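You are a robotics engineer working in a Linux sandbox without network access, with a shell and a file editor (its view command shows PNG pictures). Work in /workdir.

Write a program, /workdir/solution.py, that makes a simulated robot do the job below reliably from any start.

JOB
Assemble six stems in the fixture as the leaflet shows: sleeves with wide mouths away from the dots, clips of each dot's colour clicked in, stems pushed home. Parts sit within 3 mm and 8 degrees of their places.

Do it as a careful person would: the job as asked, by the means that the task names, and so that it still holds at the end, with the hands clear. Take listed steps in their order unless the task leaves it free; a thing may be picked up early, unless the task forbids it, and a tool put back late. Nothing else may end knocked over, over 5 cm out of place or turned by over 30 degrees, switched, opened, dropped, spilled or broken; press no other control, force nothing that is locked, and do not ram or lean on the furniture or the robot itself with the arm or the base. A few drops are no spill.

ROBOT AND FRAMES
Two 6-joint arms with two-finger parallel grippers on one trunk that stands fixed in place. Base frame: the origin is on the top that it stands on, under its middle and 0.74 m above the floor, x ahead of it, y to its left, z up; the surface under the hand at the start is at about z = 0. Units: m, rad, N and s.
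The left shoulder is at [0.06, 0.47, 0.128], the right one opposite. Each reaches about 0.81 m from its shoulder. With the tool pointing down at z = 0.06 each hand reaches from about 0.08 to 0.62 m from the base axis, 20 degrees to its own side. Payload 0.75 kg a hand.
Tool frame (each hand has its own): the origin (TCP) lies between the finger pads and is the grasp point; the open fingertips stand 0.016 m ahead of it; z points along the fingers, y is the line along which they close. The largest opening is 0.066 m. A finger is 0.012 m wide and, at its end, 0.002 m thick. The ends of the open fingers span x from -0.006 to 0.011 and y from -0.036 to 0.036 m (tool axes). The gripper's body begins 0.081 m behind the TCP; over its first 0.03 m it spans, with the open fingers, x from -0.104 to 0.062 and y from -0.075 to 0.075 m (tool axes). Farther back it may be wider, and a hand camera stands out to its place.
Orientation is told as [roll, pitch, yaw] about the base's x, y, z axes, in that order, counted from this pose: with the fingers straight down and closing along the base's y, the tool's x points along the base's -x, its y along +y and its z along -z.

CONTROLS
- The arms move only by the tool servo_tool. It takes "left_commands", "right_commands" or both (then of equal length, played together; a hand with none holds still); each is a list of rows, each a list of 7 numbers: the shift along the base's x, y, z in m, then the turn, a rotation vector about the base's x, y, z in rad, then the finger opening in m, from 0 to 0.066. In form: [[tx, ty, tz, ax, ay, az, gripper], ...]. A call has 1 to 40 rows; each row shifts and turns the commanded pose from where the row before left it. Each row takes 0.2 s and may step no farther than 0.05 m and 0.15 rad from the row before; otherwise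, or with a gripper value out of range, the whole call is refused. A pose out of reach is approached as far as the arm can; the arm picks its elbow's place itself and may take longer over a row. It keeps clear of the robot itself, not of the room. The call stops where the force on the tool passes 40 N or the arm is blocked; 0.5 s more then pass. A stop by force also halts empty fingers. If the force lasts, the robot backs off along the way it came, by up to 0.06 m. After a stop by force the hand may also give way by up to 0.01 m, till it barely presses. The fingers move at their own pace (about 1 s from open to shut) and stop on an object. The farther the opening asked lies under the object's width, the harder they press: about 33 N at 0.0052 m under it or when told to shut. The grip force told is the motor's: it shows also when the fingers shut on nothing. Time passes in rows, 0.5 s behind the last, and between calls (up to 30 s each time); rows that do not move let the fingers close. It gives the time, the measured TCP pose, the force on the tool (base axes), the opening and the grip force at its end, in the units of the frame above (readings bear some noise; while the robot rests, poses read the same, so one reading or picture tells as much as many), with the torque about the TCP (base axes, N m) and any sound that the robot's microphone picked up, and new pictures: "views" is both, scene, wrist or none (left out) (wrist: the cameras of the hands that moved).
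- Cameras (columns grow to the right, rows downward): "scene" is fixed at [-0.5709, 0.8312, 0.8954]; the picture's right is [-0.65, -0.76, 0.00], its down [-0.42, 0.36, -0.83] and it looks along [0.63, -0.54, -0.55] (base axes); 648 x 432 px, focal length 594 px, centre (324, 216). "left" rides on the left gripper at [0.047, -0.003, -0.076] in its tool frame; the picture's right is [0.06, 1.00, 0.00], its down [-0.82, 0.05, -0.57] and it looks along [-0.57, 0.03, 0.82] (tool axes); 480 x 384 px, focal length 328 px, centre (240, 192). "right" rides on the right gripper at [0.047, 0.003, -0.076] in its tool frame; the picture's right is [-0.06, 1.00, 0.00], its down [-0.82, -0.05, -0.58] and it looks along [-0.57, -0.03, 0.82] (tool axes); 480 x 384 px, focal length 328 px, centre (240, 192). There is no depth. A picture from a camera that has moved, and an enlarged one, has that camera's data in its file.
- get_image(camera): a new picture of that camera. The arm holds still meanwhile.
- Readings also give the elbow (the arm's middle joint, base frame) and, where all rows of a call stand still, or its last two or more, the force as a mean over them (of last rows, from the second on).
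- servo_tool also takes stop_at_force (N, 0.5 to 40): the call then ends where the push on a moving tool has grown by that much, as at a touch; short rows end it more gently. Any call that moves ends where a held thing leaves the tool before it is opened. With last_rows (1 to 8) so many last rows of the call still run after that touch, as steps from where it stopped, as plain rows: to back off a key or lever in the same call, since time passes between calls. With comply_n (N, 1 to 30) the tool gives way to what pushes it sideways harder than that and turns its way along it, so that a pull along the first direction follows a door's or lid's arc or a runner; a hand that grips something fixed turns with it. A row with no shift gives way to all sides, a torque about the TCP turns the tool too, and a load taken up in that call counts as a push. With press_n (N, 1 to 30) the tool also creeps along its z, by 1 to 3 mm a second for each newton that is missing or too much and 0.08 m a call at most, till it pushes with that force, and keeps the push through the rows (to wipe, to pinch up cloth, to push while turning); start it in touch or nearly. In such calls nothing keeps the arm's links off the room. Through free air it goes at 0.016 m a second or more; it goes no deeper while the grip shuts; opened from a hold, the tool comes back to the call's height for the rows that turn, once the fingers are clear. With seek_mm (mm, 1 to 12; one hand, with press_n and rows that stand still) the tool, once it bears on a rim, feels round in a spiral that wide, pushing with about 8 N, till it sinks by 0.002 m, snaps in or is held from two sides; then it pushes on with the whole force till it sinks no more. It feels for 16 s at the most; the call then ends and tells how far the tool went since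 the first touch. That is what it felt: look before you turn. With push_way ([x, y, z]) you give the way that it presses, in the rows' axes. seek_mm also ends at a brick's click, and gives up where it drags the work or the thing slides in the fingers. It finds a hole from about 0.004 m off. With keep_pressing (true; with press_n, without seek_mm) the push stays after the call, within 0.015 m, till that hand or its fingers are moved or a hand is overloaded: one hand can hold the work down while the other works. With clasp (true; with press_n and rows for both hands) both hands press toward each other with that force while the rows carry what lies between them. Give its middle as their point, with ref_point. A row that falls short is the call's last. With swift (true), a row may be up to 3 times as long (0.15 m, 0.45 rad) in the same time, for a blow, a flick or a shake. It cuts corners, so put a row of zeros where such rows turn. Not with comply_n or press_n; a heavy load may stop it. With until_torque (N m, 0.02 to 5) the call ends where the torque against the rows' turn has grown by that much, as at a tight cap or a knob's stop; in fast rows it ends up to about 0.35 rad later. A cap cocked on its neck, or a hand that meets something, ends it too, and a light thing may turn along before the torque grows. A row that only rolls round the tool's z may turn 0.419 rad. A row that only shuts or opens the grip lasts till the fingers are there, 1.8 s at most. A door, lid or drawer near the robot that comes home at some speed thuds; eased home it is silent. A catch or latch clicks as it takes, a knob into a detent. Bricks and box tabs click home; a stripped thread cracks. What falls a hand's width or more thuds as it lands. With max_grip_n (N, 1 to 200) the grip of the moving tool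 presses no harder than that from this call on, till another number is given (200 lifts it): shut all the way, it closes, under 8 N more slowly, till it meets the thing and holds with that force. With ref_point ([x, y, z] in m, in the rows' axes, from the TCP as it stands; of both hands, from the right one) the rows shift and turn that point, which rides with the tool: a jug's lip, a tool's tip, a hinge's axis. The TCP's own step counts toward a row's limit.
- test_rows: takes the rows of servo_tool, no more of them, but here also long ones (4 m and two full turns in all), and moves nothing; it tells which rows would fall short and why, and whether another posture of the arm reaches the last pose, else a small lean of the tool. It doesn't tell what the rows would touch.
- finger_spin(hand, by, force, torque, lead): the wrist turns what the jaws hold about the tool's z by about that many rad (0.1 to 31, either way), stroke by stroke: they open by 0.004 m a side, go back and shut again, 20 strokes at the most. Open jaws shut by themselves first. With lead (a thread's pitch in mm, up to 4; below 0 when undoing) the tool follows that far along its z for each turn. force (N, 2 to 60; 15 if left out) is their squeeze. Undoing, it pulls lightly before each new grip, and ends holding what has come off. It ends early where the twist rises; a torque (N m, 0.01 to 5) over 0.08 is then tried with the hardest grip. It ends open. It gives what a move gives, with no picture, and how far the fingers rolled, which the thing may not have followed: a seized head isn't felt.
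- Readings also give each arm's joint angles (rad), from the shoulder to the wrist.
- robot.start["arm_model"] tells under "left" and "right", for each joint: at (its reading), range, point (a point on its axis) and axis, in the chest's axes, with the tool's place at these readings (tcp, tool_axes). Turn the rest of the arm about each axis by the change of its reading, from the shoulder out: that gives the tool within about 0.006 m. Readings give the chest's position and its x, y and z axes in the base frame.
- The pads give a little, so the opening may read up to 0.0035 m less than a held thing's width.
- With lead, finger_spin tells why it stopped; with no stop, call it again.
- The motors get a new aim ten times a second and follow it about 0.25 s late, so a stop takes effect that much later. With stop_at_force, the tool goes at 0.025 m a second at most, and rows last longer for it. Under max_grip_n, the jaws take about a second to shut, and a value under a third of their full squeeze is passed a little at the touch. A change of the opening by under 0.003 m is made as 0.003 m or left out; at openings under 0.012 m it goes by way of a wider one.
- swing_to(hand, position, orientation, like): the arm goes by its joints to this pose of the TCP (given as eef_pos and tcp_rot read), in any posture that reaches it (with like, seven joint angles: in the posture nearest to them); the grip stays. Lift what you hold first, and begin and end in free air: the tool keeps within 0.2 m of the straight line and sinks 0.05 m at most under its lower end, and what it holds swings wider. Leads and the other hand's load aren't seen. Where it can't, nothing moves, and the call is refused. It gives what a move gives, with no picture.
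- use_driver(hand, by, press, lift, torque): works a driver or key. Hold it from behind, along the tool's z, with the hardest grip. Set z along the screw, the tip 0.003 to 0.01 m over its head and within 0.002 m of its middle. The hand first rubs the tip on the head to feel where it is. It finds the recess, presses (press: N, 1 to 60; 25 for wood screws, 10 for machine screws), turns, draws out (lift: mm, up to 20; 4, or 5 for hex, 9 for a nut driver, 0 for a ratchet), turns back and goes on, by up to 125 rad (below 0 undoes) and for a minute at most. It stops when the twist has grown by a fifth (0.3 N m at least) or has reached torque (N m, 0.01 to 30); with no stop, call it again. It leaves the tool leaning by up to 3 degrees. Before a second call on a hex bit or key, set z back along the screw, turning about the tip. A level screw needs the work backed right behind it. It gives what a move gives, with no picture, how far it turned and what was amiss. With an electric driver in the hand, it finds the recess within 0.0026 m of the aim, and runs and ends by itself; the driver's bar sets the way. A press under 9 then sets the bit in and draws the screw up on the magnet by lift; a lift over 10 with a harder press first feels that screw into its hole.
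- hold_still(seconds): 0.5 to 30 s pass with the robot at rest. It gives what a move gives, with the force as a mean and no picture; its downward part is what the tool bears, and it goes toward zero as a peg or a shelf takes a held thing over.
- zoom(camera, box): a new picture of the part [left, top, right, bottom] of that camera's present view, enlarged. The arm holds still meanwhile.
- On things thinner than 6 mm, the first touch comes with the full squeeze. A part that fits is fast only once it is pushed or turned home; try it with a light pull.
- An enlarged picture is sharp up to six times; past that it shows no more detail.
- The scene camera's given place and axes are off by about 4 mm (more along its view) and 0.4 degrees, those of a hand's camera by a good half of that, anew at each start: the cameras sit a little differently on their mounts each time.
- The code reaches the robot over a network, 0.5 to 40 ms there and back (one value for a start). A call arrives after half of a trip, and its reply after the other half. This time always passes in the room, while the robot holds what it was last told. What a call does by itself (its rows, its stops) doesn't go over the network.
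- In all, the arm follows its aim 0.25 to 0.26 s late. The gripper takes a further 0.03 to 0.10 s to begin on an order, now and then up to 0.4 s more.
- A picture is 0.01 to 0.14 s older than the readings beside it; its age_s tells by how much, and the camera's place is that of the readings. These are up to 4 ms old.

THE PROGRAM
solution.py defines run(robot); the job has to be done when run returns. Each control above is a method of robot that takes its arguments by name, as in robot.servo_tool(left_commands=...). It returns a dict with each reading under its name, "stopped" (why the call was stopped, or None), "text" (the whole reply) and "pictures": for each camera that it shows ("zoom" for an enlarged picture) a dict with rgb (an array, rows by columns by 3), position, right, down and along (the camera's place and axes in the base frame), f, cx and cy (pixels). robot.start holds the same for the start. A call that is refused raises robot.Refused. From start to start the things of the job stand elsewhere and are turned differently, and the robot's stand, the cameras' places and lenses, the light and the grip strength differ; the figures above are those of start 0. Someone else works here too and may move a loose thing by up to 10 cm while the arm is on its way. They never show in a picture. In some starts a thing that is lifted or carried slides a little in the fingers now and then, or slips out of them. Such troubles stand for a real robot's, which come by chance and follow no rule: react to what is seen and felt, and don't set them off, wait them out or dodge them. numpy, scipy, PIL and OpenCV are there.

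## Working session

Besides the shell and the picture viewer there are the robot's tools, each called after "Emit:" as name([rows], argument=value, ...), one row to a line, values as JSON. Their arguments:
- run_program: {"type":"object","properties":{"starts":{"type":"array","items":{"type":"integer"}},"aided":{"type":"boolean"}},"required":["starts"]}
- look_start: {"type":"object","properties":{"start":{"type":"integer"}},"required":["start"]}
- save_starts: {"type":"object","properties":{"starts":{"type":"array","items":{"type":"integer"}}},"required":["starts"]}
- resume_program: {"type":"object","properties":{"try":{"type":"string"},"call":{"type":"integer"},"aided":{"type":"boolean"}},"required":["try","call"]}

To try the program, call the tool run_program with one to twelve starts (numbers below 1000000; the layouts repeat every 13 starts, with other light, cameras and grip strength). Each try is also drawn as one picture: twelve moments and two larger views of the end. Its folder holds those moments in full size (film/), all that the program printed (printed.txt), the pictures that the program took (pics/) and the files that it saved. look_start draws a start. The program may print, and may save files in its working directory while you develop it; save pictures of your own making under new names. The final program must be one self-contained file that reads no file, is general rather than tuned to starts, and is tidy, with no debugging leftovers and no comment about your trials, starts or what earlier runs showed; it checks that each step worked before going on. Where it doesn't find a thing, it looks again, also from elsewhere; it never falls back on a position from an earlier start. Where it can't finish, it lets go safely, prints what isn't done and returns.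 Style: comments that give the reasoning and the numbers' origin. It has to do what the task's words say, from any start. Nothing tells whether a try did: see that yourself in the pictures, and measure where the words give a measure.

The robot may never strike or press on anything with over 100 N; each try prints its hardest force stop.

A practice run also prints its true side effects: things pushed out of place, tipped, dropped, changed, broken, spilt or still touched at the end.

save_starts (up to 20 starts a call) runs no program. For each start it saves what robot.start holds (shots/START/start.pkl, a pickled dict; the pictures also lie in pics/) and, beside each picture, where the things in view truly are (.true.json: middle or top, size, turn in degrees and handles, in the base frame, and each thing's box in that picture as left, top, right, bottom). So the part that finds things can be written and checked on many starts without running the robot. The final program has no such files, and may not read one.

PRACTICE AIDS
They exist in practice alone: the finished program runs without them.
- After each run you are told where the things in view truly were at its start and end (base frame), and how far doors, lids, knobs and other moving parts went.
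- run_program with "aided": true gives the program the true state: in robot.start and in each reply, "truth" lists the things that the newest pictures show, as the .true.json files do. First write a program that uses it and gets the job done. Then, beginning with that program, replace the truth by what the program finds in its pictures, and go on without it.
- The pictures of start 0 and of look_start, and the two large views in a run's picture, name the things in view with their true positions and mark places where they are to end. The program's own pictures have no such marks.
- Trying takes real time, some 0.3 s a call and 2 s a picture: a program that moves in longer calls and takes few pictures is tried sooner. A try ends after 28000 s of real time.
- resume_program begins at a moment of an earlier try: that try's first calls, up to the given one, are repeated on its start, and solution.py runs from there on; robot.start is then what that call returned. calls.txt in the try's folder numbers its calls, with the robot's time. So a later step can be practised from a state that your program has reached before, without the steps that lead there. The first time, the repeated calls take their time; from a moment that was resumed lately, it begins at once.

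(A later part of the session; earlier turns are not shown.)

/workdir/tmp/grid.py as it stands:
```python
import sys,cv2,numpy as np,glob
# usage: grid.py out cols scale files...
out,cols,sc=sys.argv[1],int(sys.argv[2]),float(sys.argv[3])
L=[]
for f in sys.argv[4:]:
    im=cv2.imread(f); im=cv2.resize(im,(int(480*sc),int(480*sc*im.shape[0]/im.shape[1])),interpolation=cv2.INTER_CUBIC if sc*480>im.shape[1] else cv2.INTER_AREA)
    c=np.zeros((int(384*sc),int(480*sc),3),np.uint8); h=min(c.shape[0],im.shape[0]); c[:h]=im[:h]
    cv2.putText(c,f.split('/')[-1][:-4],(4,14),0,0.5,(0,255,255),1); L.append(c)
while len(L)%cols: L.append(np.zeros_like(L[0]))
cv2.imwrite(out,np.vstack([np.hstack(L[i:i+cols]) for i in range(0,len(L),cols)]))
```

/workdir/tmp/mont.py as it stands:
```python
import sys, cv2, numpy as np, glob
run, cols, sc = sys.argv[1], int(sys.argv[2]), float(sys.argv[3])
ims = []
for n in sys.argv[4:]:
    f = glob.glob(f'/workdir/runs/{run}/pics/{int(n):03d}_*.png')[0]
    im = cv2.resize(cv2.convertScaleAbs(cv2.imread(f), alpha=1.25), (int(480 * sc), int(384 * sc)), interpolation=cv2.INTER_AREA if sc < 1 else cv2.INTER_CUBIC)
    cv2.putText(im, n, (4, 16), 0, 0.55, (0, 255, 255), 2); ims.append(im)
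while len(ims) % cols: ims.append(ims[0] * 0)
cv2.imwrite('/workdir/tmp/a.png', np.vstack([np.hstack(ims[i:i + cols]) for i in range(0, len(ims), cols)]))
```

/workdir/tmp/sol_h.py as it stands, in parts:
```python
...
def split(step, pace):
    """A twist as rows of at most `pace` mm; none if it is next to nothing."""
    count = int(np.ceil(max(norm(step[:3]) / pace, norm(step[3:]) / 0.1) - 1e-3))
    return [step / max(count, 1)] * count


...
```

Emit:
run_program(starts=[233,234,235,236,237,238,239,240,241,242,243,244], aided=true)

```text
start 233: the program ran to its end; ended at 1340 s after 852 calls; force stops 0; side effects: none; picture: runs/064_start233/film.png
truly, at the start (base frame, m): large grey sleeve middle [0.16, 0.09, 0.013], turned 22.0 degrees; thick orange stem middle [0.231, 0.296, 0.006], turned -92.0 degrees; large grey sleeve middle [0.21, -0.442, 0.013], turned -69.0 degrees; thick orange stem middle [0.286, 0.333, 0.006], turned -87.0 degrees; large grey sleeve middle [0.442, -0.167, 0.013], turned 39.0 degrees; thick orange stem middle [0.131, 0.272, 0.006], turned -109.0 degrees; large grey sleeve middle [0.382, -0.389, 0.013], turned 80.0 degrees; thick orange stem middle [0.342, 0.348, 0.006], turned -94.0 degrees; large grey sleeve middle [0.515, -0.35, 0.013], turned 2.0 degrees; thick orange stem middle [0.419, 0.236, 0.006], turned -90.0 degrees; large grey sleeve middle [0.479, -0.439, 0.013], turned -148.0 degrees; thick orange stem middle [0.55, 0.424, 0.006], turned -7.0 degrees; red clip middle [0.118, -0.14, 0.02], turned -73.0 degrees; blue clip middle [0.141, -0.213, 0.02], turned -73.0 degrees; green clip middle [0.163, -0.285, 0.02], turned -73.0 degrees; blue clip middle [0.152, -0.249, 0.02], turned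 -73.0 degrees
truly, at the end (base frame, m): large grey sleeve middle [0.245, 0.001, 0.043], turned -90.0 degrees; thick orange stem middle [0.246, -0.031, 0.04], turned -90.0 degrees; large grey sleeve middle [0.486, 0.001, 0.043], turned -90.0 degrees; thick orange stem middle [0.292, -0.031, 0.04], turned -90.0 degrees; large grey sleeve middle [0.293, 0.001, 0.043], turned -90.0 degrees; thick orange stem middle [0.485, -0.031, 0.04], turned -90.0 degrees; large grey sleeve middle [0.437, 0.001, 0.043], turned -90.0 degrees; thick orange stem middle [0.438, -0.031, 0.04], turned -90.0 degrees; large grey sleeve middle [0.342, 0.001, 0.043], turned -90.0 degrees; thick orange stem middle [0.391, -0.031, 0.04], turned -90.0 degrees; large grey sleeve middle [0.39, 0.001, 0.043], turned -90.0 degrees; thick orange stem middle [0.341, -0.031, 0.04], turned -90.0 degrees; red clip middle [0.245, -0.002, 0.055], turned -91.0 degrees; blue clip middle [0.39, -0.002, 0.055], turned -87.0 degrees; green clip middle [0.437, -0.002, 0.055], turned -90.0 degrees; blue clip middle [0.293, -0.002, 0.055], turned -90.0 degrees
Bay 1: the sleeve does not sit in its cradle.
Bay 6: the sleeve has slipped out.
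All six stems are assembled.

start 234: the program ran to its end; ended at 1240 s after 787 calls; force stops 0; side effects: none; picture: runs/064_start234/film.png
truly, at the start (base frame, m): large grey sleeve middle [0.15, -0.043, 0.013], turned -97.0 degrees; thick orange stem middle [0.12, 0.244, 0.006], turned -117.0 degrees; large grey sleeve middle [0.324, -0.347, 0.013], turned 94.0 degrees; thick orange stem middle [0.29, 0.396, 0.006], turned -93.0 degrees; large grey sleeve middle [0.423, -0.181, 0.013], turned 158.0 degrees; thick orange stem middle [0.339, 0.298, 0.006], turned -86.0 degrees; large grey sleeve middle [0.091, -0.27, 0.013], turned 151.0 degrees; thick orange stem middle [0.387, 0.274, 0.006], turned -94.0 degrees; large grey sleeve middle [0.515, -0.309, 0.013], turned -99.0 degrees; thick orange stem middle [0.432, 0.308, 0.006], turned -90.0 degrees; large grey sleeve middle [0.434, -0.407, 0.013], turned -80.0 degrees; thick orange stem middle [0.557, 0.338, 0.006], turned 38.0 degrees; red clip middle [0.255, -0.164, 0.02], turned -93.0 degrees; blue clip middle [0.251, -0.24, 0.02], turned -93.0 degrees; green clip middle [0.247, -0.316, 0.02], turned -93.0 degrees; blue clip middle [0.249, -0.278, 0.02], turned -93.0 degrees
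truly, at the end (base frame, m): large grey sleeve middle [0.245, 0.001, 0.043], turned -90.0 degrees; thick orange stem middle [0.486, -0.031, 0.04], turned -90.0 degrees; large grey sleeve middle [0.437, 0.001, 0.043], turned -90.0 degrees; thick orange stem middle [0.389, -0.031, 0.04], turned -90.0 degrees; large grey sleeve middle [0.294, 0.001, 0.043], turned -90.0 degrees; thick orange stem middle [0.438, -0.031, 0.04], turned -90.0 degrees; thick orange stem middle [0.294, -0.031, 0.04], turned -90.0 degrees; large grey sleeve middle [0.341, 0.001, 0.043], turned -90.0 degrees; thick orange stem middle [0.341, -0.031, 0.04], turned -90.0 degrees; large grey sleeve middle [0.39, 0.001, 0.043], turned -90.0 degrees; thick orange stem middle [0.245, -0.031, 0.04], turned -90.0 degrees; red clip middle [0.245, -0.002, 0.055], turned -89.0 degrees; blue clip middle [0.39, -0.002, 0.055], turned -90.0 degrees; green clip middle [0.341, -0.002, 0.055], turned -91.0 degrees; blue clip middle [0.294, -0.002, 0.055], turned -90.0 degrees; red clip middle [0.485, -0.002, 0.055], turned -91.0 degrees
Bay 1: the sleeve is caught on the posts.
All six stems are assembled.

start 235: the program ran to its end; ended at 1246 s after 809 calls; force stops 0; side effects: none; picture: runs/064_start235/film.png
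truly, at the start (base frame, m): large grey sleeve middle [0.074, -0.227, 0.013], turned -80.0 degrees; thick orange stem middle [0.154, 0.187, 0.006], turned 85.0 degrees; large grey sleeve middle [0.488, -0.247, 0.013], turned 178.0 degrees; thick orange stem middle [0.256, 0.203, 0.006], turned -73.0 degrees; large grey sleeve middle [0.308, -0.311, 0.013], turned 91.0 degrees; thick orange stem middle [0.324, 0.309, 0.006], turned -88.0 degrees; large grey sleeve middle [0.451, -0.364, 0.013], turned -81.0 degrees; thick orange stem middle [0.372, 0.349, 0.006], turned -86.0 degrees; large grey sleeve middle [0.455, -0.14, 0.013], turned -10.0 degrees; thick orange stem middle [0.42, 0.225, 0.006], turned -92.0 degrees; large grey sleeve middle [0.246, -0.498, 0.013], turned -120.0 degrees; thick orange stem middle [0.598, 0.341, 0.006], turned -114.0 degrees; clip board middle [0.238, -0.279, 0.008], turned -92.0 degrees; leaflet middle [0.634, 0.01, 0.133], turned -89.0 degrees
truly, at the end (base frame, m): large grey sleeve middle [0.485, 0.001, 0.043], turned -90.0 degrees; thick orange stem middle [0.246, -0.031, 0.04], turned -90.0 degrees; large grey sleeve middle [0.341, 0.001, 0.043], turned -90.0 degrees; thick orange stem middle [0.293, -0.031, 0.04], turned -90.0 degrees; large grey sleeve middle [0.438, 0.001, 0.043], turned -90.0 degrees; thick orange stem middle [0.438, -0.031, 0.04], turned -90.0 degrees; large grey sleeve middle [0.389, 0.001, 0.043], turned -90.0 degrees; thick orange stem middle [0.39, -0.031, 0.04], turned -90.0 degrees; large grey sleeve middle [0.245, 0.001, 0.043], turned -90.0 degrees; thick orange stem middle [0.341, -0.031, 0.04], turned -90.0 degrees; large grey sleeve middle [0.293, 0.001, 0.043], turned -90.0 degrees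; thick orange stem middle [0.486, -0.032, 0.04], turned -90.0 degrees; red clip middle [0.485, -0.002, 0.055], turned -91.0 degrees; blue clip middle [0.293, -0.002, 0.055], turned -91.0 degrees; red clip middle [0.245, -0.002, 0.055], turned -90.0 degrees; clip board middle [0.238, -0.279, 0.008], turned -92.0 degrees
truly, parts that move: cordless inspection lamp switch slides from 0 (shut) to 2 (open) mm: -0 at the start, -0 to -0 on the way, -0 at the end
Bay 4: the clip has not clicked in.
Bay 5: the stem is stuck.
All six stems are assembled.

start 236: the program ran to its end; ended at 1338 s after 840 calls; force stops 0; side effects: none; picture: runs/064_start236/film.png
truly, at the start (base frame, m): large grey sleeve middle [0.073, -0.16, 0.013], turned 55.0 degrees; thick orange stem middle [0.043, 0.183, 0.006], turned -173.0 degrees; large grey sleeve middle [0.438, -0.38, 0.013], turned 99.0 degrees; thick orange stem middle [0.231, 0.299, 0.006], turned -88.0 degrees; large grey sleeve middle [0.361, -0.236, 0.013], turned 166.0 degrees; thick orange stem middle [0.272, 0.311, 0.006], turned -92.0 degrees; large grey sleeve middle [0.269, -0.23, 0.013], turned -86.0 degrees; thick orange stem middle [0.335, 0.272, 0.006], turned -91.0 degrees; large grey sleeve middle [0.3, -0.131, 0.013], turned 11.0 degrees; thick orange stem middle [0.174, 0.379, 0.006], turned -92.0 degrees; large grey sleeve middle [0.307, -0.378, 0.013], turned 96.0 degrees; thick orange stem middle [0.519, 0.357, 0.006], turned 52.0 degrees; red clip middle [0.208, -0.199, 0.02], turned -91.0 degrees; blue clip middle [0.207, -0.275, 0.02], turned -91.0 degrees; green clip middle [0.206, -0.351, 0.02], turned -91.0 degrees; blue clip middle [0.206, -0.313, 0.02],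 turned -91.0 degrees
truly, at the end (base frame, m): large grey sleeve middle [0.244, 0.001, 0.043], turned -90.0 degrees; thick orange stem middle [0.195, -0.031, 0.04], turned -90.0 degrees; large grey sleeve middle [0.339, 0.001, 0.043], turned -90.0 degrees; thick orange stem middle [0.243, -0.031, 0.04], turned -90.0 degrees; large grey sleeve middle [0.435, 0.001, 0.043], turned -90.0 degrees; thick orange stem middle [0.29, -0.031, 0.04], turned -90.0 degrees; large grey sleeve middle [0.387, 0.001, 0.043], turned -90.0 degrees; thick orange stem middle [0.388, -0.031, 0.04], turned -90.0 degrees; large grey sleeve middle [0.196, 0.001, 0.043], turned -90.0 degrees; thick orange stem middle [0.435, -0.031, 0.04], turned -90.0 degrees; large grey sleeve middle [0.291, 0.001, 0.043], turned -90.0 degrees; thick orange stem middle [0.338, -0.031, 0.04], turned -90.0 degrees; red clip middle [0.196, -0.002, 0.055], turned -91.0 degrees; blue clip middle [0.339, -0.002, 0.055], turned -87.0 degrees; green clip middle [0.387, -0.002, 0.055], turned -89.0 degrees; blue clip middle [0.244, -0.002, 0.055], turned -91.0 degrees
All six stems are assembled.

start 237: the program ran to its end; ended at 1469 s after 913 calls; force stops 0; side effects: none; picture: runs/064_start237/film.png
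truly, at the start (base frame, m): large grey sleeve middle [0.507, -0.415, 0.013], turned -106.0 degrees; thick orange stem middle [0.267, 0.216, 0.006], turned -79.0 degrees; large grey sleeve middle [0.285, -0.46, 0.013], turned 99.0 degrees; thick orange stem middle [0.106, 0.294, 0.006], turned -112.0 degrees; large grey sleeve middle [0.368, -0.251, 0.013], turned -110.0 degrees; thick orange stem middle [0.325, 0.276, 0.006], turned -88.0 degrees; large grey sleeve middle [0.409, -0.4, 0.013], turned -53.0 degrees; thick orange stem middle [0.38, 0.224, 0.006], turned -85.0 degrees; large grey sleeve middle [0.638, -0.296, 0.013], turned -16.0 degrees; thick orange stem middle [0.447, 0.331, 0.006], turned -94.0 degrees; large grey sleeve middle [0.444, -0.265, 0.013], turned -91.0 degrees; thick orange stem middle [0.64, 0.337, 0.006], turned -54.0 degrees; cordless inspection lamp middle [0.101, 0.739, 0.238], turned -145.0 degrees; clip board middle [0.147, -0.288, 0.008], turned -70.0 degrees
truly, at the end (base frame, m): large grey sleeve middle [0.245, 0.001, 0.043], turned -90.0 degrees; thick orange stem middle [0.245, -0.031, 0.04], turned -90.0 degrees; large grey sleeve middle [0.485, 0.001, 0.043], turned -90.0 degrees; thick orange stem middle [0.485, -0.032, 0.04], turned -90.0 degrees; large grey sleeve middle [0.39, 0.001, 0.043], turned -90.0 degrees; thick orange stem middle [0.437, -0.032, 0.04], turned -90.0 degrees; large grey sleeve middle [0.294, 0.001, 0.043], turned -90.0 degrees; thick orange stem middle [0.39, -0.032, 0.04], turned -90.0 degrees; large grey sleeve middle [0.437, 0.001, 0.043], turned -90.0 degrees; thick orange stem middle [0.293, -0.031, 0.04], turned -90.0 degrees; large grey sleeve middle [0.342, 0.001, 0.043],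 turned -90.0 degrees; thick orange stem middle [0.342, -0.031, 0.04], turned -90.0 degrees; red clip middle [0.245, -0.002, 0.055], turned -90.0 degrees; blue clip middle [0.294, -0.002, 0.055], turned -91.0 degrees; red clip middle [0.485, -0.002, 0.055], turned -91.0 degrees; clip board middle [0.147, -0.288, 0.008], turned -70.0 degrees
All six stems are assembled.

start 238: the program ran to its end; ended at 1374 s after 874 calls; force stops 0; side effects: none; picture: runs/064_start238/film.png
truly, at the start (base frame, m): large grey sleeve middle [0.272, -0.191, 0.013], turned -84.0 degrees; thick orange stem middle [0.206, 0.293, 0.006], turned -91.0 degrees; large grey sleeve middle [0.0, -0.272, 0.013], turned 98.0 degrees; thick orange stem middle [0.245, 0.304, 0.006], turned -90.0 degrees; large grey sleeve middle [0.494, -0.407, 0.013], turned 162.0 degrees; thick orange stem middle [0.097, 0.195, 0.006], turned 129.0 degrees; large grey sleeve middle [0.405, -0.497, 0.013], turned -14.0 degrees; thick orange stem middle [0.312, 0.252, 0.006], turned -93.0 degrees; large grey sleeve middle [0.389, -0.231, 0.013], turned -32.0 degrees; thick orange stem middle [0.374, 0.32, 0.006], turned -95.0 degrees; large grey sleeve middle [0.294, -0.335, 0.013], turned 179.0 degrees; thick orange stem middle [0.483, 0.374, 0.006], turned 114.0 degrees; red clip middle [0.183, -0.178, 0.02], turned -93.0 degrees; clip board middle [0.178, -0.273, 0.008], turned -93.0 degrees; cordless inspection lamp middle [0.051, 0.739, 0.238], turned -145.0 degrees
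truly, at the end (base frame, m): large grey sleeve middle [0.387, 0.001, 0.043], turned -90.0 degrees; thick orange stem middle [0.434, -0.031, 0.04], turned -90.0 degrees; large grey sleeve middle [0.435, 0.001, 0.043], turned -90.0 degrees; thick orange stem middle [0.196, -0.031, 0.04], turned -90.0 degrees; large grey sleeve middle [0.292, 0.001, 0.043], turned -90.0 degrees; thick orange stem middle [0.244, -0.031, 0.04], turned -90.0 degrees; large grey sleeve middle [0.244, 0.001, 0.043], turned -90.0 degrees; thick orange stem middle [0.386, -0.032, 0.04], turned -90.0 degrees; large grey sleeve middle [0.34, 0.001, 0.043], turned -90.0 degrees; thick orange stem middle [0.34, -0.031, 0.04], turned -90.0 degrees; large grey sleeve middle [0.195, 0.001, 0.043], turned -90.0 degrees; thick orange stem middle [0.291, -0.031, 0.04], turned -90.0 degrees; red clip middle [0.435, -0.002, 0.055], turned -90.0 degrees; green clip middle [0.292, -0.002, 0.055], turned -91.0 degrees; blue clip middle [0.244, -0.002, 0.055], turned -92.0 degrees; red clip middle [0.195, -0.002, 0.055], turned -92.0 degrees
Bay 5: the sleeve does not sit in its cradle.
All six stems are assembled.

start 239: the program ran to its end; ended at 1216 s after 792 calls; force stops 0; side effects: none; picture: runs/064_start239/film.png
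truly, at the start (base frame, m): large grey sleeve middle [0.366, -0.23, 0.013], turned -104.0 degrees; thick orange stem middle [0.153, 0.221, 0.006], turned -61.0 degrees; large grey sleeve middle [0.311, -0.489, 0.013], turned 24.0 degrees; thick orange stem middle [0.271, 0.249, 0.006], turned -100.0 degrees; large grey sleeve middle [0.263, -0.361, 0.013], turned 73.0 degrees; thick orange stem middle [0.551, 0.349, 0.006], turned 43.0 degrees; large grey sleeve middle [0.333, -0.357, 0.013], turned -93.0 degrees; thick orange stem middle [0.335, 0.223, 0.006], turned -96.0 degrees; large grey sleeve middle [0.458, -0.407, 0.013], turned 95.0 degrees; thick orange stem middle [0.391, 0.304, 0.006], turned -87.0 degrees; large grey sleeve middle [0.497, -0.279, 0.013], turned 176.0 degrees; thick orange stem middle [0.43, 0.306, 0.006], turned -90.0 degrees; clip board middle [0.17, -0.258, 0.008], turned -100.0 degrees; cordless inspection lamp middle [0.051, 0.739, 0.238], turned -145.0 degrees
truly, at the end (base frame, m): large grey sleeve middle [0.388, 0.001, 0.043], turned -90.0 degrees; thick orange stem middle [0.434, -0.032, 0.04], turned -90.0 degrees; large grey sleeve middle [0.196, 0.001, 0.043], turned -90.0 degrees; thick orange stem middle [0.196, -0.031, 0.04], turned -90.0 degrees; large grey sleeve middle [0.244, 0.001, 0.043], turned -90.0 degrees; thick orange stem middle [0.242, -0.031, 0.04], turned -90.0 degrees; large grey sleeve middle [0.339, 0.001, 0.043], turned -90.0 degrees; thick orange stem middle [0.387, -0.032, 0.04], turned -90.0 degrees; large grey sleeve middle [0.291, 0.001, 0.043], turned -90.0 degrees; thick orange stem middle [0.338, -0.031, 0.04], turned -90.0 degrees; large grey sleeve middle [0.435, 0.001, 0.043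], turned -90.0 degrees; thick orange stem middle [0.291, -0.031, 0.04], turned -90.0 degrees; red clip middle [0.196, -0.002, 0.055], turned -90.0 degrees; blue clip middle [0.244, -0.002, 0.055], turned -90.0 degrees; red clip middle [0.435, -0.002, 0.055], turned -90.0 degrees; clip board middle [0.17, -0.258, 0.008], turned -100.0 degrees
truly, parts that move: cordless inspection lamp switch slides from 0 (shut) to 2 (open) mm: -0 at the start, -0 to -0 on the way, -0 at the end
All six stems are assembled.

start 240: the program ran to its end; ended at 1347 s after 884 calls; force stops 0; side effects: none; picture: runs/064_start240/film.png
truly, at the start (base frame, m): large grey sleeve middle [0.097, -0.259, 0.013], turned -104.0 degrees; thick orange stem middle [0.121, 0.318, 0.006], turned -147.0 degrees; large grey sleeve middle [0.241, -0.484, 0.013], turned 41.0 degrees; thick orange stem middle [0.143, 0.177, 0.006], turned 8.0 degrees; large grey sleeve middle [0.084, -0.012, 0.013], turned -95.0 degrees; thick orange stem middle [0.29, 0.297, 0.006], turned -91.0 degrees; large grey sleeve middle [0.327, -0.377, 0.013], turned 5.0 degrees; thick orange stem middle [0.34, 0.246, 0.006], turned -83.0 degrees; large grey sleeve middle [0.6, -0.348, 0.013], turned 52.0 degrees; thick orange stem middle [0.385, 0.297, 0.006], turned -89.0 degrees; large grey sleeve middle [0.419, -0.268, 0.013], turned 85.0 degrees; thick orange stem middle [0.453, 0.244, 0.006], turned -90.0 degrees; leaflet middle [0.587, 0.012, 0.133], turned -92.0 degrees; clip board middle [0.215, -0.249, 0.008], turned -88.0 degrees
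truly, at the end (base frame, m): large grey sleeve middle [0.435, 0.002, 0.043], turned -90.0 degrees; thick orange stem middle [0.121, 0.318, 0.006], turned -147.0 degrees; large grey sleeve middle [0.301, -0.009, 0.052], turned -89.0 degrees; thick orange stem middle [0.106, 0.247, 0.006], turned 11.0 degrees; large grey sleeve middle [0.194, 0.001, 0.043], turned -90.0 degrees; thick orange stem middle [0.296, 0.095, 0.028], turned -87.0 degrees; large grey sleeve middle [0.387, 0.002, 0.043], turned -90.0 degrees; thick orange stem middle [0.293, 0.184, 0.021], turned -60.0 degrees; large grey sleeve middle [0.243, 0.001, 0.043], turned -90.0 degrees; thick orange stem middle [0.243, -0.031, 0.04], turned -90.0 degrees; large grey sleeve middle [0.339, 0.002, 0.043], turned -90.0 degrees; thick orange stem middle [0.195, -0.031, 0.04], turned -90.0 degrees; blue clip middle [0.339, -0.001, 0.055], turned -89.0 degrees; green clip middle [0.387, -0.001, 0.055], turned -92.0 degrees; green clip middle [0.301, -0.01, 0.065], turned -90.0 degrees; red clip middle [0.435, -0.001, 0.055], turned -90.0 degrees
Bay 1: the sleeve is caught on the posts.
Bay 1: the sleeve does not sit in its cradle.
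Bay 2: the clip has not clicked in.
Bay 6: the clip has not clicked in.
Bay 3: the stem has slipped out.
Bay 3: the stem is stuck.
Bay 3: the stem is stuck.
Bay 3: the stem is stuck.
Bay 3: the stem is stuck.
Bay 3: something is in the way to the stem.
Bay 3: the fingers did not close on the stem.
Bay 3: something is in the way to the stem.
Bay 3: the fingers did not close on the stem.
Bay 3: something is in the way to the stem.
Bay 3: the fingers did not close on the stem.
Bay 3: the fingers did not close on the stem.
Giving up: bay 3 can't be finished.
Not done: bay 1 (last check), bay 2 (last check), bay 3 (stem, last check), bay 4 (stem, last check), bay 5 (stem, last check), bay 6 (stem, last check).

start 241: the program ran to its end; ended at 1261 s after 825 calls; force stops 0; side effects: none; picture: runs/064_start241/film.png
truly, at the start (base frame, m): large grey sleeve middle [0.34, -0.191, 0.013], turned -87.0 degrees; thick orange stem middle [0.214, 0.333, 0.006], turned -96.0 degrees; large grey sleeve middle [0.303, -0.414, 0.013], turned 54.0 degrees; thick orange stem middle [0.147, 0.191, 0.006], turned -98.0 degrees; large grey sleeve middle [0.426, -0.428, 0.013], turned 1.0 degrees; thick orange stem middle [0.292, 0.357, 0.006], turned -86.0 degrees; large grey sleeve middle [-0.004, -0.236, 0.013], turned 74.0 degrees; thick orange stem middle [0.34, 0.399, 0.006], turned -94.0 degrees; large grey sleeve middle [0.432, -0.166, 0.013], turned -64.0 degrees; thick orange stem middle [0.385, 0.297, 0.006], turned -89.0 degrees; large grey sleeve middle [0.473, -0.281, 0.013], turned -168.0 degrees; thick orange stem middle [0.489, 0.413, 0.006], turned -91.0 degrees; clip board middle [0.2, -0.3, 0.008], turned -96.0 degrees; cordless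 inspection lamp middle [0.051, 0.739, 0.238], turned -145.0 degrees; cordless inspection lamp switch middle [0.054, 0.654, 0.032], slid to -0.0 (shut 0.0, open 0.002)
truly, at the end (base frame, m): large grey sleeve middle [0.387, 0.001, 0.043], turned -90.0 degrees; thick orange stem middle [0.434, -0.032, 0.04], turned -90.0 degrees; large grey sleeve middle [0.29, 0.001, 0.043], turned -90.0 degrees; thick orange stem middle [0.195, -0.031, 0.04], turned -90.0 degrees; large grey sleeve middle [0.244, 0.001, 0.043], turned -90.0 degrees; thick orange stem middle [0.29, -0.031, 0.04], turned -90.0 degrees; large grey sleeve middle [0.434, 0.001, 0.043], turned -90.0 degrees; thick orange stem middle [0.339, -0.031, 0.04], turned -90.0 degrees; large grey sleeve middle [0.194, 0.001, 0.043], turned -90.0 degrees; thick orange stem middle [0.386, -0.031, 0.04], turned -90.0 degrees; large grey sleeve middle [0.339, 0.001, 0.043], turned -90.0 degrees; thick orange stem middle [0.244, -0.031, 0.04], turned -90.0 degrees; red clip middle [0.434, -0.002, 0.055], turned -91.0 degrees; blue clip middle [0.244, -0.002, 0.055], turned -89.0 degrees; red clip middle [0.194, -0.002, 0.055], turned -91.0 degrees; clip board middle [0.2, -0.3, 0.008], turned -96.0 degrees
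truly, parts that move: cordless inspection lamp switch slides from 0 (shut) to 2 (open) mm: -0 at the start, -0 to -0 on the way, -0 at the end
All six stems are assembled.

start 242: the program ran to its end; ended at 1392 s after 869 calls; force stops 0; side effects: none; picture: runs/064_start242/film.png
truly, at the start (base frame, m): large grey sleeve middle [0.124, -0.053, 0.013], turned -92.0 degrees; thick orange stem middle [0.063, 0.258, 0.006], turned 161.0 degrees; large grey sleeve middle [0.513, -0.408, 0.013], turned 169.0 degrees; thick orange stem middle [0.483, 0.341, 0.006], turned 94.0 degrees; large grey sleeve middle [0.233, -0.137, 0.013], turned 1.0 degrees; thick orange stem middle [0.258, 0.307, 0.006], turned 86.0 degrees; large grey sleeve middle [0.412, -0.297, 0.013], turned -10.0 degrees; thick orange stem middle [0.352, 0.381, 0.006], turned -80.0 degrees; large grey sleeve middle [0.365, -0.173, 0.013], turned 132.0 degrees; thick orange stem middle [0.242, 0.121, 0.006], turned -167.0 degrees; large grey sleeve middle [-0.014, -0.213, 0.013], turned -111.0 degrees; thick orange stem middle [0.421, 0.288, 0.006], turned -90.0 degrees; clip board middle [0.211, -0.293, 0.008], turned -87.0 degrees; cordless inspection lamp middle [0.051, 0.739, 0.238], turned -145.0 degrees; cordless inspection lamp switch middle [0.054, 0.654, 0.032], slid to -0.0 (shut 0.0, open 0.002)
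truly, at the end (base frame, m): large grey sleeve middle [0.244, 0.001, 0.043], turned -90.0 degrees; thick orange stem middle [0.29, -0.031, 0.04], turned -90.0 degrees; large grey sleeve middle [0.339, 0.001, 0.043], turned -90.0 degrees; thick orange stem middle [0.244, -0.031, 0.04], turned -90.0 degrees; large grey sleeve middle [0.195, 0.001, 0.043], turned -90.0 degrees; thick orange stem middle [0.387, -0.031, 0.04], turned -90.0 degrees; large grey sleeve middle [0.29, 0.001, 0.043], turned -90.0 degrees; thick orange stem middle [0.339, -0.031, 0.04], turned -90.0 degrees; large grey sleeve middle [0.387, 0.001, 0.043], turned -90.0 degrees; thick orange stem middle [0.194, -0.031, 0.04], turned -90.0 degrees; large grey sleeve middle [0.435, 0.001, 0.043], turned -90.0 degrees; thick orange stem middle [0.434, -0.032, 0.04], turned -90.0 degrees; red clip middle [0.435, -0.002, 0.055], turned -90.0 degrees; blue clip middle [0.244, -0.002, 0.055], turned -91.0 degrees; green clip middle [0.387, -0.002, 0.055], turned -88.0 degrees; red clip middle [0.195, -0.002, 0.055], turned -89.0 degrees
truly, parts that move: cordless inspection lamp switch slides from 0 (shut) to 2 (open) mm: -0 at the start, -0 to -0 on the way, -0 at the end
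Bay 4: the sleeve has turned in the fingers.
Bay 6: the clip has not clicked in.
All six stems are assembled.

start 243: the program ran to its end; ended at 1264 s after 804 calls; force stops 0; side effects: none; picture: runs/064_start243/film.png
truly, at the start (base frame, m): large grey sleeve middle [0.327, -0.224, 0.013], turned -85.0 degrees; thick orange stem middle [0.268, 0.287, 0.006], turned -93.0 degrees; large grey sleeve middle [0.479, -0.308, 0.013], turned 93.0 degrees; thick orange stem middle [0.078, 0.176, 0.006], turned -110.0 degrees; large grey sleeve middle [0.433, -0.175, 0.013], turned 3.0 degrees; thick orange stem middle [0.338, 0.295, 0.006], turned -75.0 degrees; large grey sleeve middle [0.069, -0.139, 0.013], turned -172.0 degrees; large grey sleeve middle [0.581, -0.301, 0.013], turned -158.0 degrees; thick orange stem middle [0.457, 0.25, 0.006], turned -83.0 degrees; large grey sleeve middle [0.493, -0.45, 0.013], turned -60.0 degrees; thick orange stem middle [0.564, 0.396, 0.006], turned -67.0 degrees; red clip middle [0.255, -0.173, 0.02], turned -93.0 degrees; blue clip middle [0.251, -0.249, 0.02], turned -93.0 degrees; green clip middle [0.247, -0.325, 0.02], turned -93.0 degrees; green clip middle [0.245, -0.363, 0.02], turned -93.0 degrees; red clip middle [0.253, -0.211, 0.02], turned -93.0 degrees
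truly, at the end (base frame, m): large grey sleeve middle [0.485, 0.001, 0.043], turned -90.0 degrees; thick orange stem middle [0.293, -0.031, 0.04], turned -90.0 degrees; large grey sleeve middle [0.437, 0.001, 0.043], turned -90.0 degrees; thick orange stem middle [0.485, -0.031, 0.04], turned -90.0 degrees; large grey sleeve middle [0.39, 0.001, 0.043], turned -90.0 degrees; thick orange stem middle [0.436, -0.031, 0.04], turned -90.0 degrees; large grey sleeve middle [0.246, 0.001, 0.043], turned -90.0 degrees; thick orange stem middle [0.246, -0.031, 0.04], turned -90.0 degrees; large grey sleeve middle [0.294, 0.001, 0.043], turned -90.0 degrees; thick orange stem middle [0.39, -0.031, 0.04], turned -90.0 degrees; large grey sleeve middle [0.342, 0.001, 0.043], turned -90.0 degrees; thick orange stem middle [0.341, -0.031, 0.04], turned -90.0 degrees; red clip middle [0.246, -0.002, 0.055], turned -90.0 degrees; blue clip middle [0.39, -0.002, 0.055], turned -91.0 degrees; green clip middle [0.342, -0.002, 0.055], turned -90.0 degrees; blue clip middle [0.294, -0.002, 0.055], turned -91.0 degrees
Bay 6: the sleeve does not sit in its cradle.
All six stems are assembled.

start 244: the program ran to its end; ended at 1371 s after 865 calls; force stops 0; side effects: none; picture: runs/064_start244/film.png
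truly, at the start (base frame, m): large grey sleeve middle [0.437, -0.165, 0.013], turned 161.0 degrees; thick orange stem middle [0.165, 0.208, 0.006], turned -171.0 degrees; large grey sleeve middle [0.443, -0.481, 0.013], turned 164.0 degrees; thick orange stem middle [0.18, 0.32, 0.006], turned -170.0 degrees; large grey sleeve middle [0.577, -0.33, 0.013], turned 145.0 degrees; thick orange stem middle [0.352, 0.216, 0.006], turned -88.0 degrees; large grey sleeve middle [0.332, -0.372, 0.013], turned -23.0 degrees; thick orange stem middle [0.61, 0.337, 0.006], turned -61.0 degrees; large grey sleeve middle [0.378, -0.253, 0.013], turned -3.0 degrees; thick orange stem middle [0.425, 0.277, 0.006], turned -79.0 degrees; large grey sleeve middle [0.259, -0.463, 0.013], turned -7.0 degrees; thick orange stem middle [0.491, 0.27, 0.006], turned -87.0 degrees; red clip middle [0.155, -0.206, 0.02], turned -80.0 degrees; cordless inspection lamp middle [0.101, 0.739, 0.238], turned -145.0 degrees; clip board middle [0.171, -0.3, 0.008], turned -80.0 degrees
truly, at the end (base frame, m): large grey sleeve middle [0.246, 0.001, 0.043], turned -90.0 degrees; thick orange stem middle [0.484, -0.032, 0.04], turned -90.0 degrees; large grey sleeve middle [0.342, 0.001, 0.043], turned -90.0 degrees; thick orange stem middle [0.245, -0.031, 0.04], turned -90.0 degrees; large grey sleeve middle [0.389, 0.001, 0.043], turned -90.0 degrees; thick orange stem middle [0.389, -0.032, 0.04], turned -90.0 degrees; large grey sleeve middle [0.485, 0.001, 0.043], turned -90.0 degrees; thick orange stem middle [0.342, -0.031, 0.04], turned -90.0 degrees; large grey sleeve middle [0.438, 0.001, 0.043], turned -90.0 degrees; thick orange stem middle [0.438, -0.032, 0.04], turned -90.0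 degrees; large grey sleeve middle [0.293, 0.001, 0.043], turned -90.0 degrees; thick orange stem middle [0.293, -0.031, 0.04], turned -90.0 degrees; red clip middle [0.485, -0.002, 0.055], turned -89.0 degrees; blue clip middle [0.293, -0.002, 0.055], turned -90.0 degrees; green clip middle [0.342, -0.002, 0.055], turned -91.0 degrees; blue clip middle [0.389, -0.002, 0.055], turned -90.0 degrees
All six stems are assembled.
```

```bash
cd /workdir; n=$(grep -n "STEP stem 2" runs/064_start240/log.txt | cut -d: -f1); tail -n +$n runs/064_start240/log.txt | grep -E "CHOSE|MISHAP|TRUTH|held" | python3 -c "
import sys,re
for l in sys.stdin:
    if 'TRUTH' in l:
        t=eval(l.split('TRUTH')[1]); print('    T',[x for x in t if (x[0]=='oraste' and abs(x[1][1]+31)>3 and x[1][0]>200) or (x[0]=='gresle' and 270<x[1][0]<320)])
    else: print(l[:150].rstrip())
" | cut -c1-270; ls runs/064_start240/*.jpg | xargs -n1 basename | tr '\n' ' '
```

```text
[647 1069s]  CHOSE ('stem', '(-24.6,290.9,5.5|0.0,0.0,-91.1)', 'left', 0.0, '(-48.3,0.0,-3.0|0.0,-12.0,0.0)', 'square')
[662 1091s]   l 11 [  -3.1 -299.3   -3. ] g0  -> [294.8  58.7 105.7] F [1.3, -2.2, 1.4] w0.0 {'stopped': 'stopped in row 9 (left hand): the held thing
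[662 1091s] MISHAP the stem has slipped out
    T [('gresle', [291, 1, 43], -90.0, 0), ('oraste', [300, 139, 26], -96.0, 90), ('oraste', [340, 246, 6], -83.0, 1)]
[668 1097s]  CHOSE ('stem', '(25.7,238.9,5.5|0.0,0.0,-83.1)', 'left', 0.0, '(-47.5,0.0,-2.5|0.0,-18.0,0.0)', 'square')
[685 1126s]   held (45.2,0.0,-10.8|0.0,17.9,0.0) -> (44.1,0.4,-10.4|0.2,18.6,0.7)
[689 1132s]   held (45.1,0.0,-7.1|0.0,14.2,0.0) -> (44.2,0.4,-9.9|0.1,18.8,0.5)
[696 1142s] MISHAP the stem is stuck
    T [('gresle', [291, 1, 43], -90.0, 0), ('oraste', [301, 135, 26], -97.0, 90), ('oraste', [287, 203, 46], -91.0, 5)]
[700 1147s]   held (45.0,0.0,-7.4|0.0,15.4,0.0) -> (44.4,-0.2,-7.7|-0.0,15.7,-0.1)
[704 1153s]   held (45.3,-0.0,-4.1|-0.0,10.9,-0.0) -> (45.5,-0.1,-2.0|0.2,11.6,0.0)
[706 1155s]   held (44.7,0.0,-5.5|0.0,16.2,0.0) -> (43.1,-0.4,-5.3|-0.1,16.0,-0.1)
[708 1157s]   held (43.7,-0.0,-3.2|-0.0,13.2,-0.0) -> (44.5,-0.1,-3.8|0.2,13.9,0.1)
[714 1165s] MISHAP the stem is stuck
    T [('gresle', [290, 1, 43], -90.0, 0), ('oraste', [308, 137, 26], -101.0, 90), ('oraste', [285, 183, 43], -90.0, 1)]
[725 1178s]  CHOSE ('stem', '(-29.8,227.2,5.5|0.0,0.0,-89.7)', 'left', 0.1, '(-46.7,0.0,-2.0|0.0,-24.0,0.0)', 'square')
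[743 1198s]   held (44.2,-0.0,-16.4|0.0,24.1,-0.0) -> (42.4,0.1,-14.7|0.3,25.0,0.3)
[747 1204s]   held (43.6,0.0,-11.8|0.0,21.0,0.0) -> (42.2,0.0,-14.7|0.3,24.9,0.3)
[753 1213s] MISHAP the stem is stuck
    T [('gresle', [291, 1, 43], -90.0, 0), ('oraste', [297, 136, 26], -93.0, 90), ('oraste', [285, 186, 47], -90.0, 5)]
[757 1216s]   held (43.4,0.0,-11.8|0.0,20.9,0.0) -> (42.8,-0.2,-11.3|-0.0,21.5,-0.2)
[761 1223s]   held (43.9,-0.0,-8.3|-0.0,17.3,-0.0) -> (42.2,0.1,-9.1|0.1,21.0,0.2)
[767 1231s] MISHAP the stem is stuck
    T [('gresle', [291, 1, 43], -90.0, 0), ('oraste', [288, 120, 30], -88.0, 90), ('oraste', [284, 180, 48], -90.0, 5)]
[777 1244s]  CHOSE ('stem', '(-30.6,196.9,5.5|0.0,0.0,-60.0)', 'left', 0.2, '(-29.2,0.0,-3.5|0.0,-6.0,0.0)', 'square')
[782 1248s]  CHOSE ('stem', '(-20.6,184.3,5.5|0.0,0.0,-59.6)', 'left', 0.2, '(-29.2,0.0,-3.5|0.0,-6.0,0.0)', 'square')
[784 1250s]  CHOSE ('stem', '(-8.8,164.0,5.5|0.0,0.0,-60.0)', 'left', 0.0, '(-48.3,0.0,-3.0|0.0,-12.0,0.0)', 'square')
[791 1257s] MISHAP something is in the way to the stem
    T [('gresle', [292, 0, 47], -90.0, 5), ('oraste', [294, 106, 30], -91.0, 81), ('oraste', [292, 195, 27], -58.0, 11)]
[793 1259s]  CHOSE ('stem', '(-2.4,153.7,5.5|0.0,0.0,-59.5)', 'left', 0.2, '(-29.2,0.0,-3.5|0.0,-6.0,0.0)', 'square')
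[807 1271s] MISHAP the fingers did not close on the stem
    T [('gresle', [291, -1, 47], -90.0, 5), ('oraste', [292, 106, 29], -90.0, 90), ('oraste', [284, 195, 25], -62.0, 10)]
[809 1273s]  CHOSE ('stem', '(-6.0,154.5,3.5|0.0,0.0,-60.4)', 'left', 3.0, '(-48.3,0.0,-3.0|0.0,-12.0,0.0)', 'square')
[816 1280s] MISHAP something is in the way to the stem
    T [('gresle', [291, -4, 47], -90.0, 5), ('oraste', [293, 102, 29], -90.0, 88), ('oraste', [287, 192, 26], -62.0, 10)]
[818 1282s]  CHOSE ('stem', '(-7.4,146.9,5.5|0.0,0.0,-62.1)', 'left', 3.2, '(-29.2,0.0,-3.5|0.0,-6.0,0.0)', 'square')
[832 1295s] MISHAP the fingers did not close on the stem
    T [('gresle', [292, -4, 47], -90.0, 5), ('oraste', [293, 102, 29], -90.0, 90), ('oraste', [284, 192, 25], -63.0, 10)]
[834 1297s]  CHOSE ('stem', '(-8.0,151.7,3.4|0.0,0.0,-61.2)', 'left', 6.0, '(-48.3,0.0,-3.0|0.0,-12.0,0.0)', 'square')
[841 1304s] MISHAP something is in the way to the stem
    T [('gresle', [292, -9, 47], -90.0, 5), ('oraste', [294, 97, 29], -91.0, 90), ('oraste', [287, 187, 25], -63.0, 10)]
[843 1305s]  CHOSE ('stem', '(-8.6,145.5,5.5|0.0,0.0,-62.5)', 'left', 6.0, '(-46.7,0.0,-2.0|0.0,-24.0,0.0)', 'square')
[847 1309s]  CHOSE ('stem', '(0.5,128.5,5.5|0.0,0.0,-62.5)', 'left', 2.5, '(-11.2,0.0,-3.5|0.0,-6.0,0.0)', 'square')
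[850 1313s]  CHOSE ('stem', '(-11.5,150.2,5.5|0.0,0.0,-62.9)', 'left', 6.2, '(-29.2,0.0,-3.5|0.0,-6.0,0.0)', 'square')
[864 1326s] MISHAP the fingers did not close on the stem
    T [('gresle', [301, -9, 52], -89.0, 11), ('oraste', [296, 96, 28], -87.0, 12), ('oraste', [293, 185, 21], -60.0, 8)]
[866 1328s]  CHOSE ('stem', '(-8.5,146.5,3.5|0.0,0.0,-62.4)', 'left', 6.0, '(-46.7,0.0,-2.0|0.0,-24.0,0.0)', 'square')
[881 1342s] MISHAP the fingers did not close on the stem
[881 1342s] MISHAP bay 3 can't be finished
scene115.jpg scene132.jpg scene414.jpg scene564.jpg scene663.jpg scene697.jpg scene715.jpg scene754.jpg scene768.jpg scene792.jpg scene808.jpg scene817.jpg scene833.jpg scene842.jpg scene865.jpg scene884.jpg 
```

```bash
cd /workdir; awk -F'[][]' '{split($2,x," "); if (x[1]>=661 && x[1]<=668) print}' runs/064_start240/log.txt | grep -v "TRUTH" | cut -c1-330; ls runs/064_start240/pics | grep -E "^66[0-9].*png"; python3 tmp/mont.py 064_start240 2 1.3 666 668
```

```text
[661 1088s]   l 6 [ 0.6 15.8 73. ] g0  -> [292.8 354.  110.6] F [-0.8, -0.6, -4.9] w7.8 
[661 1088s]   go (-24.2,360.7,90.0|0.0,-12.0,-91.3) off [ 1.2 -2.5 -0.4]
[662 1091s]   l 11 [  -3.1 -299.3   -3. ] g0  -> [294.8  58.7 105.7] F [1.3, -2.2, 1.4] w0.0 {'stopped': 'stopped in row 9 (left hand): the held thing left the tool; the commanded pose is now the measured one', 'heard': 'thud'}
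[662 1091s] MISHAP the stem has slipped out
[664 1092s]   l 3 [ 0.9 -0.4 14.8] g0  -> [293.6  60.9 110.3] F [0.9, 0.6, -3.9] w0.0 
[664 1092s]   go (-17.9,59.7,90.0|0.1,-11.1,-90.2) off [-0.9  1.  -2. ]
[665 1094s]   l 7 [-16.3  27.   71.8] g66  -> [281.1  85.8 194.5] F [-4.8, 10.9, -4.4] w65.9 
[665 1094s]   go (-28.9,93.6,178.5|0.0,15.0,-90.0) off [ 1.4 -2.7  1. ]
[666 1094s]    match stem pic666 score 0.53 n 156 d [-20.3   0.3   0.   -0.    0.   -0.5] wh 0.63 m 42.5 0.18s
[666 1094s]    match stem pic666 score 0.80 n 116 d [-1.  -0.1  0.  -0.   0.  -0.4] wh 0.47 m 73.6 0.18s
[666 1094s]    match stem pic666 score 0.61 n 147 d [-3.2  1.2  0.2  0.   0.  -0.7] wh 0.58 m 55.2 0.20s
[666 1094s]    match stem pic666 score 0.37 n 172 d [-20.5   1.7  -0.4  -0.    0.   -7. ] wh 0.72 m 21.9 0.21s
[666 1094s]    match stem pic666 score 0.41 n 148 d [-3.1 -0.1 -0.  -0.  -0.  -0.2] wh 0.59 m 25.2 0.18s
[666 1094s]    match stem pic666 score 0.34 n 166 d [-16.9   0.1  -0.6   0.1   0.    0.4] wh 0.71 m 18.7 0.25s
[666 1094s]  known [('stem', [26, 239], -83, 0, 0.78), ('stem', [-173, 174], 8, 0, 0.72)]
[667 1097s]   l 4 [  2.1 -26.1 -33.7] g66  -> [283.   61.5 160.4] F [-5.6, 10.9, -2.7] w65.9 
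[667 1097s]   go (-25.7,66.1,146.0|0.0,15.0,-90.0) off [-0.1  0.4 -0.7]
[668 1097s]    match fix pic668 score 0.80 n 586 d [-0.4  0.1  0.  -0.   0.1 -0. ] wh 0.73 m 376 1.81s
[668 1097s]   located (0.0,0.0,0.0|0.0,0.0,0.0) score 0.80 hand (-25.7,66.4,145.2|0.2,15.1,-89.9)
[668 1097s]    match stem pic668 score 0.37 n 178 d [-4.6 -7.  -1.   1.5 -1.3 -4.4] wh 1.00 m 24.4 1.97s
[668 1097s]    match stem pic668 score 0.21 n 187 d [ -5.3  20.7   0.4  -7.1  11.7 -10.3] wh 1.00 m 7.85 3.15s
[668 1097s]    match stem pic668 score 0.21 n 208 d [ 19.8 -21.8   2.8   1.7 -12.7  -9.8] wh 1.00 m 8.3 2.99s
[668 1097s]    match stem pic668 score 0.28 n 120 d [27.4 -5.1 -2.5 -3.2  0.1  6.5] wh 0.65 m 8.75 1.36s
[668 1097s]    match stem pic668 score 0.23 n 218 d [  7.5 -19.8   0.9   2.9 -14.   -9. ] wh 1.00 m 11.2 2.36s
[668 1097s]    match stem pic668 score 0.25 n 233 d [  3.3  20.9   0.6  -0.    6.8 -11.4] wh 1.00 m 13.7 2.59s
[668 1097s]    match stem pic668 score 0.25 n 234 d [  7.2 -20.6  -1.9   1.8  -9.   -9.4] wh 1.00 m 13.8 1.51s
[668 1097s]    match stem pic668 score 0.25 n 239 d [  4.5  20.7  -5.2   0.1   4.4 -11.3] wh 1.00 m 14.8 1.77s
[668 1097s]  CHOSE ('stem', '(25.7,238.9,5.5|0.0,0.0,-83.1)', 'left', 0.0, '(-47.5,0.0,-2.5|0.0,-18.0,0.0)', 'square')
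663_left.png
667_left.pngTraceback (most recent call last):
  File "/workdir/tmp/mont.py", line 5, in <module>
    f = glob.glob(f'/workdir/runs/{run}/pics/{int(n):03d}_*.png')[0]
        ~~~~~~~~~~~~~~~~~~~~~~~~~~~~~~~~~~~~~~~~~~~~~~~~~~~~~~~~~^^^
IndexError: list index out of range
```

View /workdir/tmp/a.png

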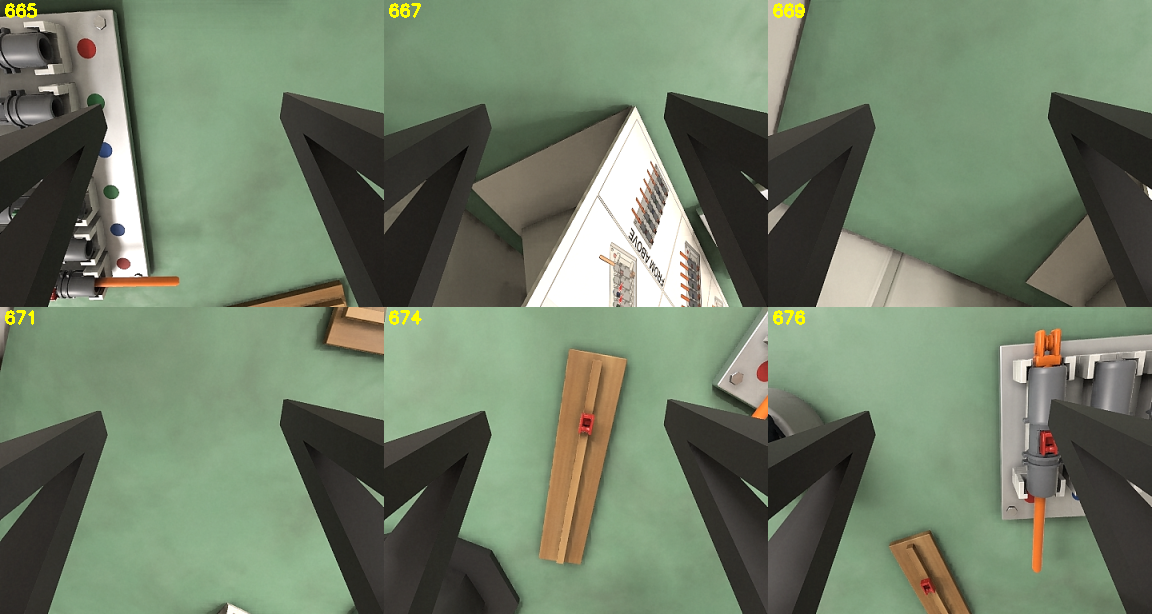

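```bash
cd /workdir; cat tmp/ov.sh; tmp/ov.sh 064_start240 2 0.7 666 668
```

```text
#!/bin/bash
# usage: ov.sh run_dir_glob cols scale n1 n2 ...
r=$(ls -d /workdir/runs/$1* | head -1); c=$2; s=$3; shift 3
python3 /workdir/tmp/grid.py /workdir/tmp/a.png $c $s $(for n in "$@"; do if [ -f $r/o/$n.jpg ]; then echo $r/o/$n.jpg; elif [ -f $r/$n.jpg ]; then echo $r/$n.jpg; else echo $r/$n.png; fi; done)
```

View /workdir/tmp/a.png

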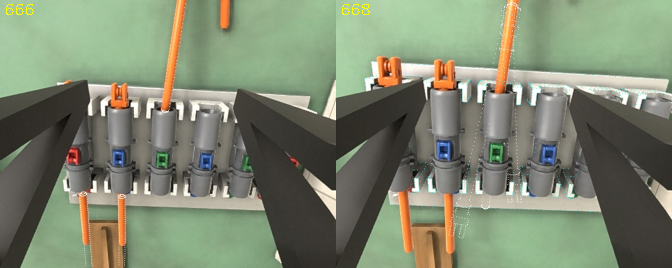

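```bash
cd /workdir; cp -r dev tmp/dev_064; grep -n "ground" dev/p*.py | cut -c1-160; sed -n '/def identify/,/def prepare/p' dev/p6_job.py | grep -n "def " 
```

```text
dev/p5_plan.py:63:        self.ground = level(place @ inv(self.rest), self.floor)
dev/p5_plan.py:64:        self.pose = place if self.floor is None else self.ground @ self.rest
dev/p5_plan.py:66:        self.frame = pose(self.ground[:3, :3], self.pose[:3, 3])
dev/p6_job.py:170:        sightings = [(arm.sight(picture, part.kind.shape, part.ground @ turn(z=end * DEG), loose, blockers, rest),
1:    def identify(self, arm, picture, part, loose, habit=1.05):
12:    def see_rack(self, arm, picture, point):
22:    def clip_at(self, arm, picture, kind, patch):
38:    def scan(self, arm, picture, kinds):
60:    def survey(self, arm):
66:    def look_for(self, arm, kind, point):
71:    def find_lost(self, arm, kind, place):
85:    def search(self, kind):
100:    def prepare(self):
```

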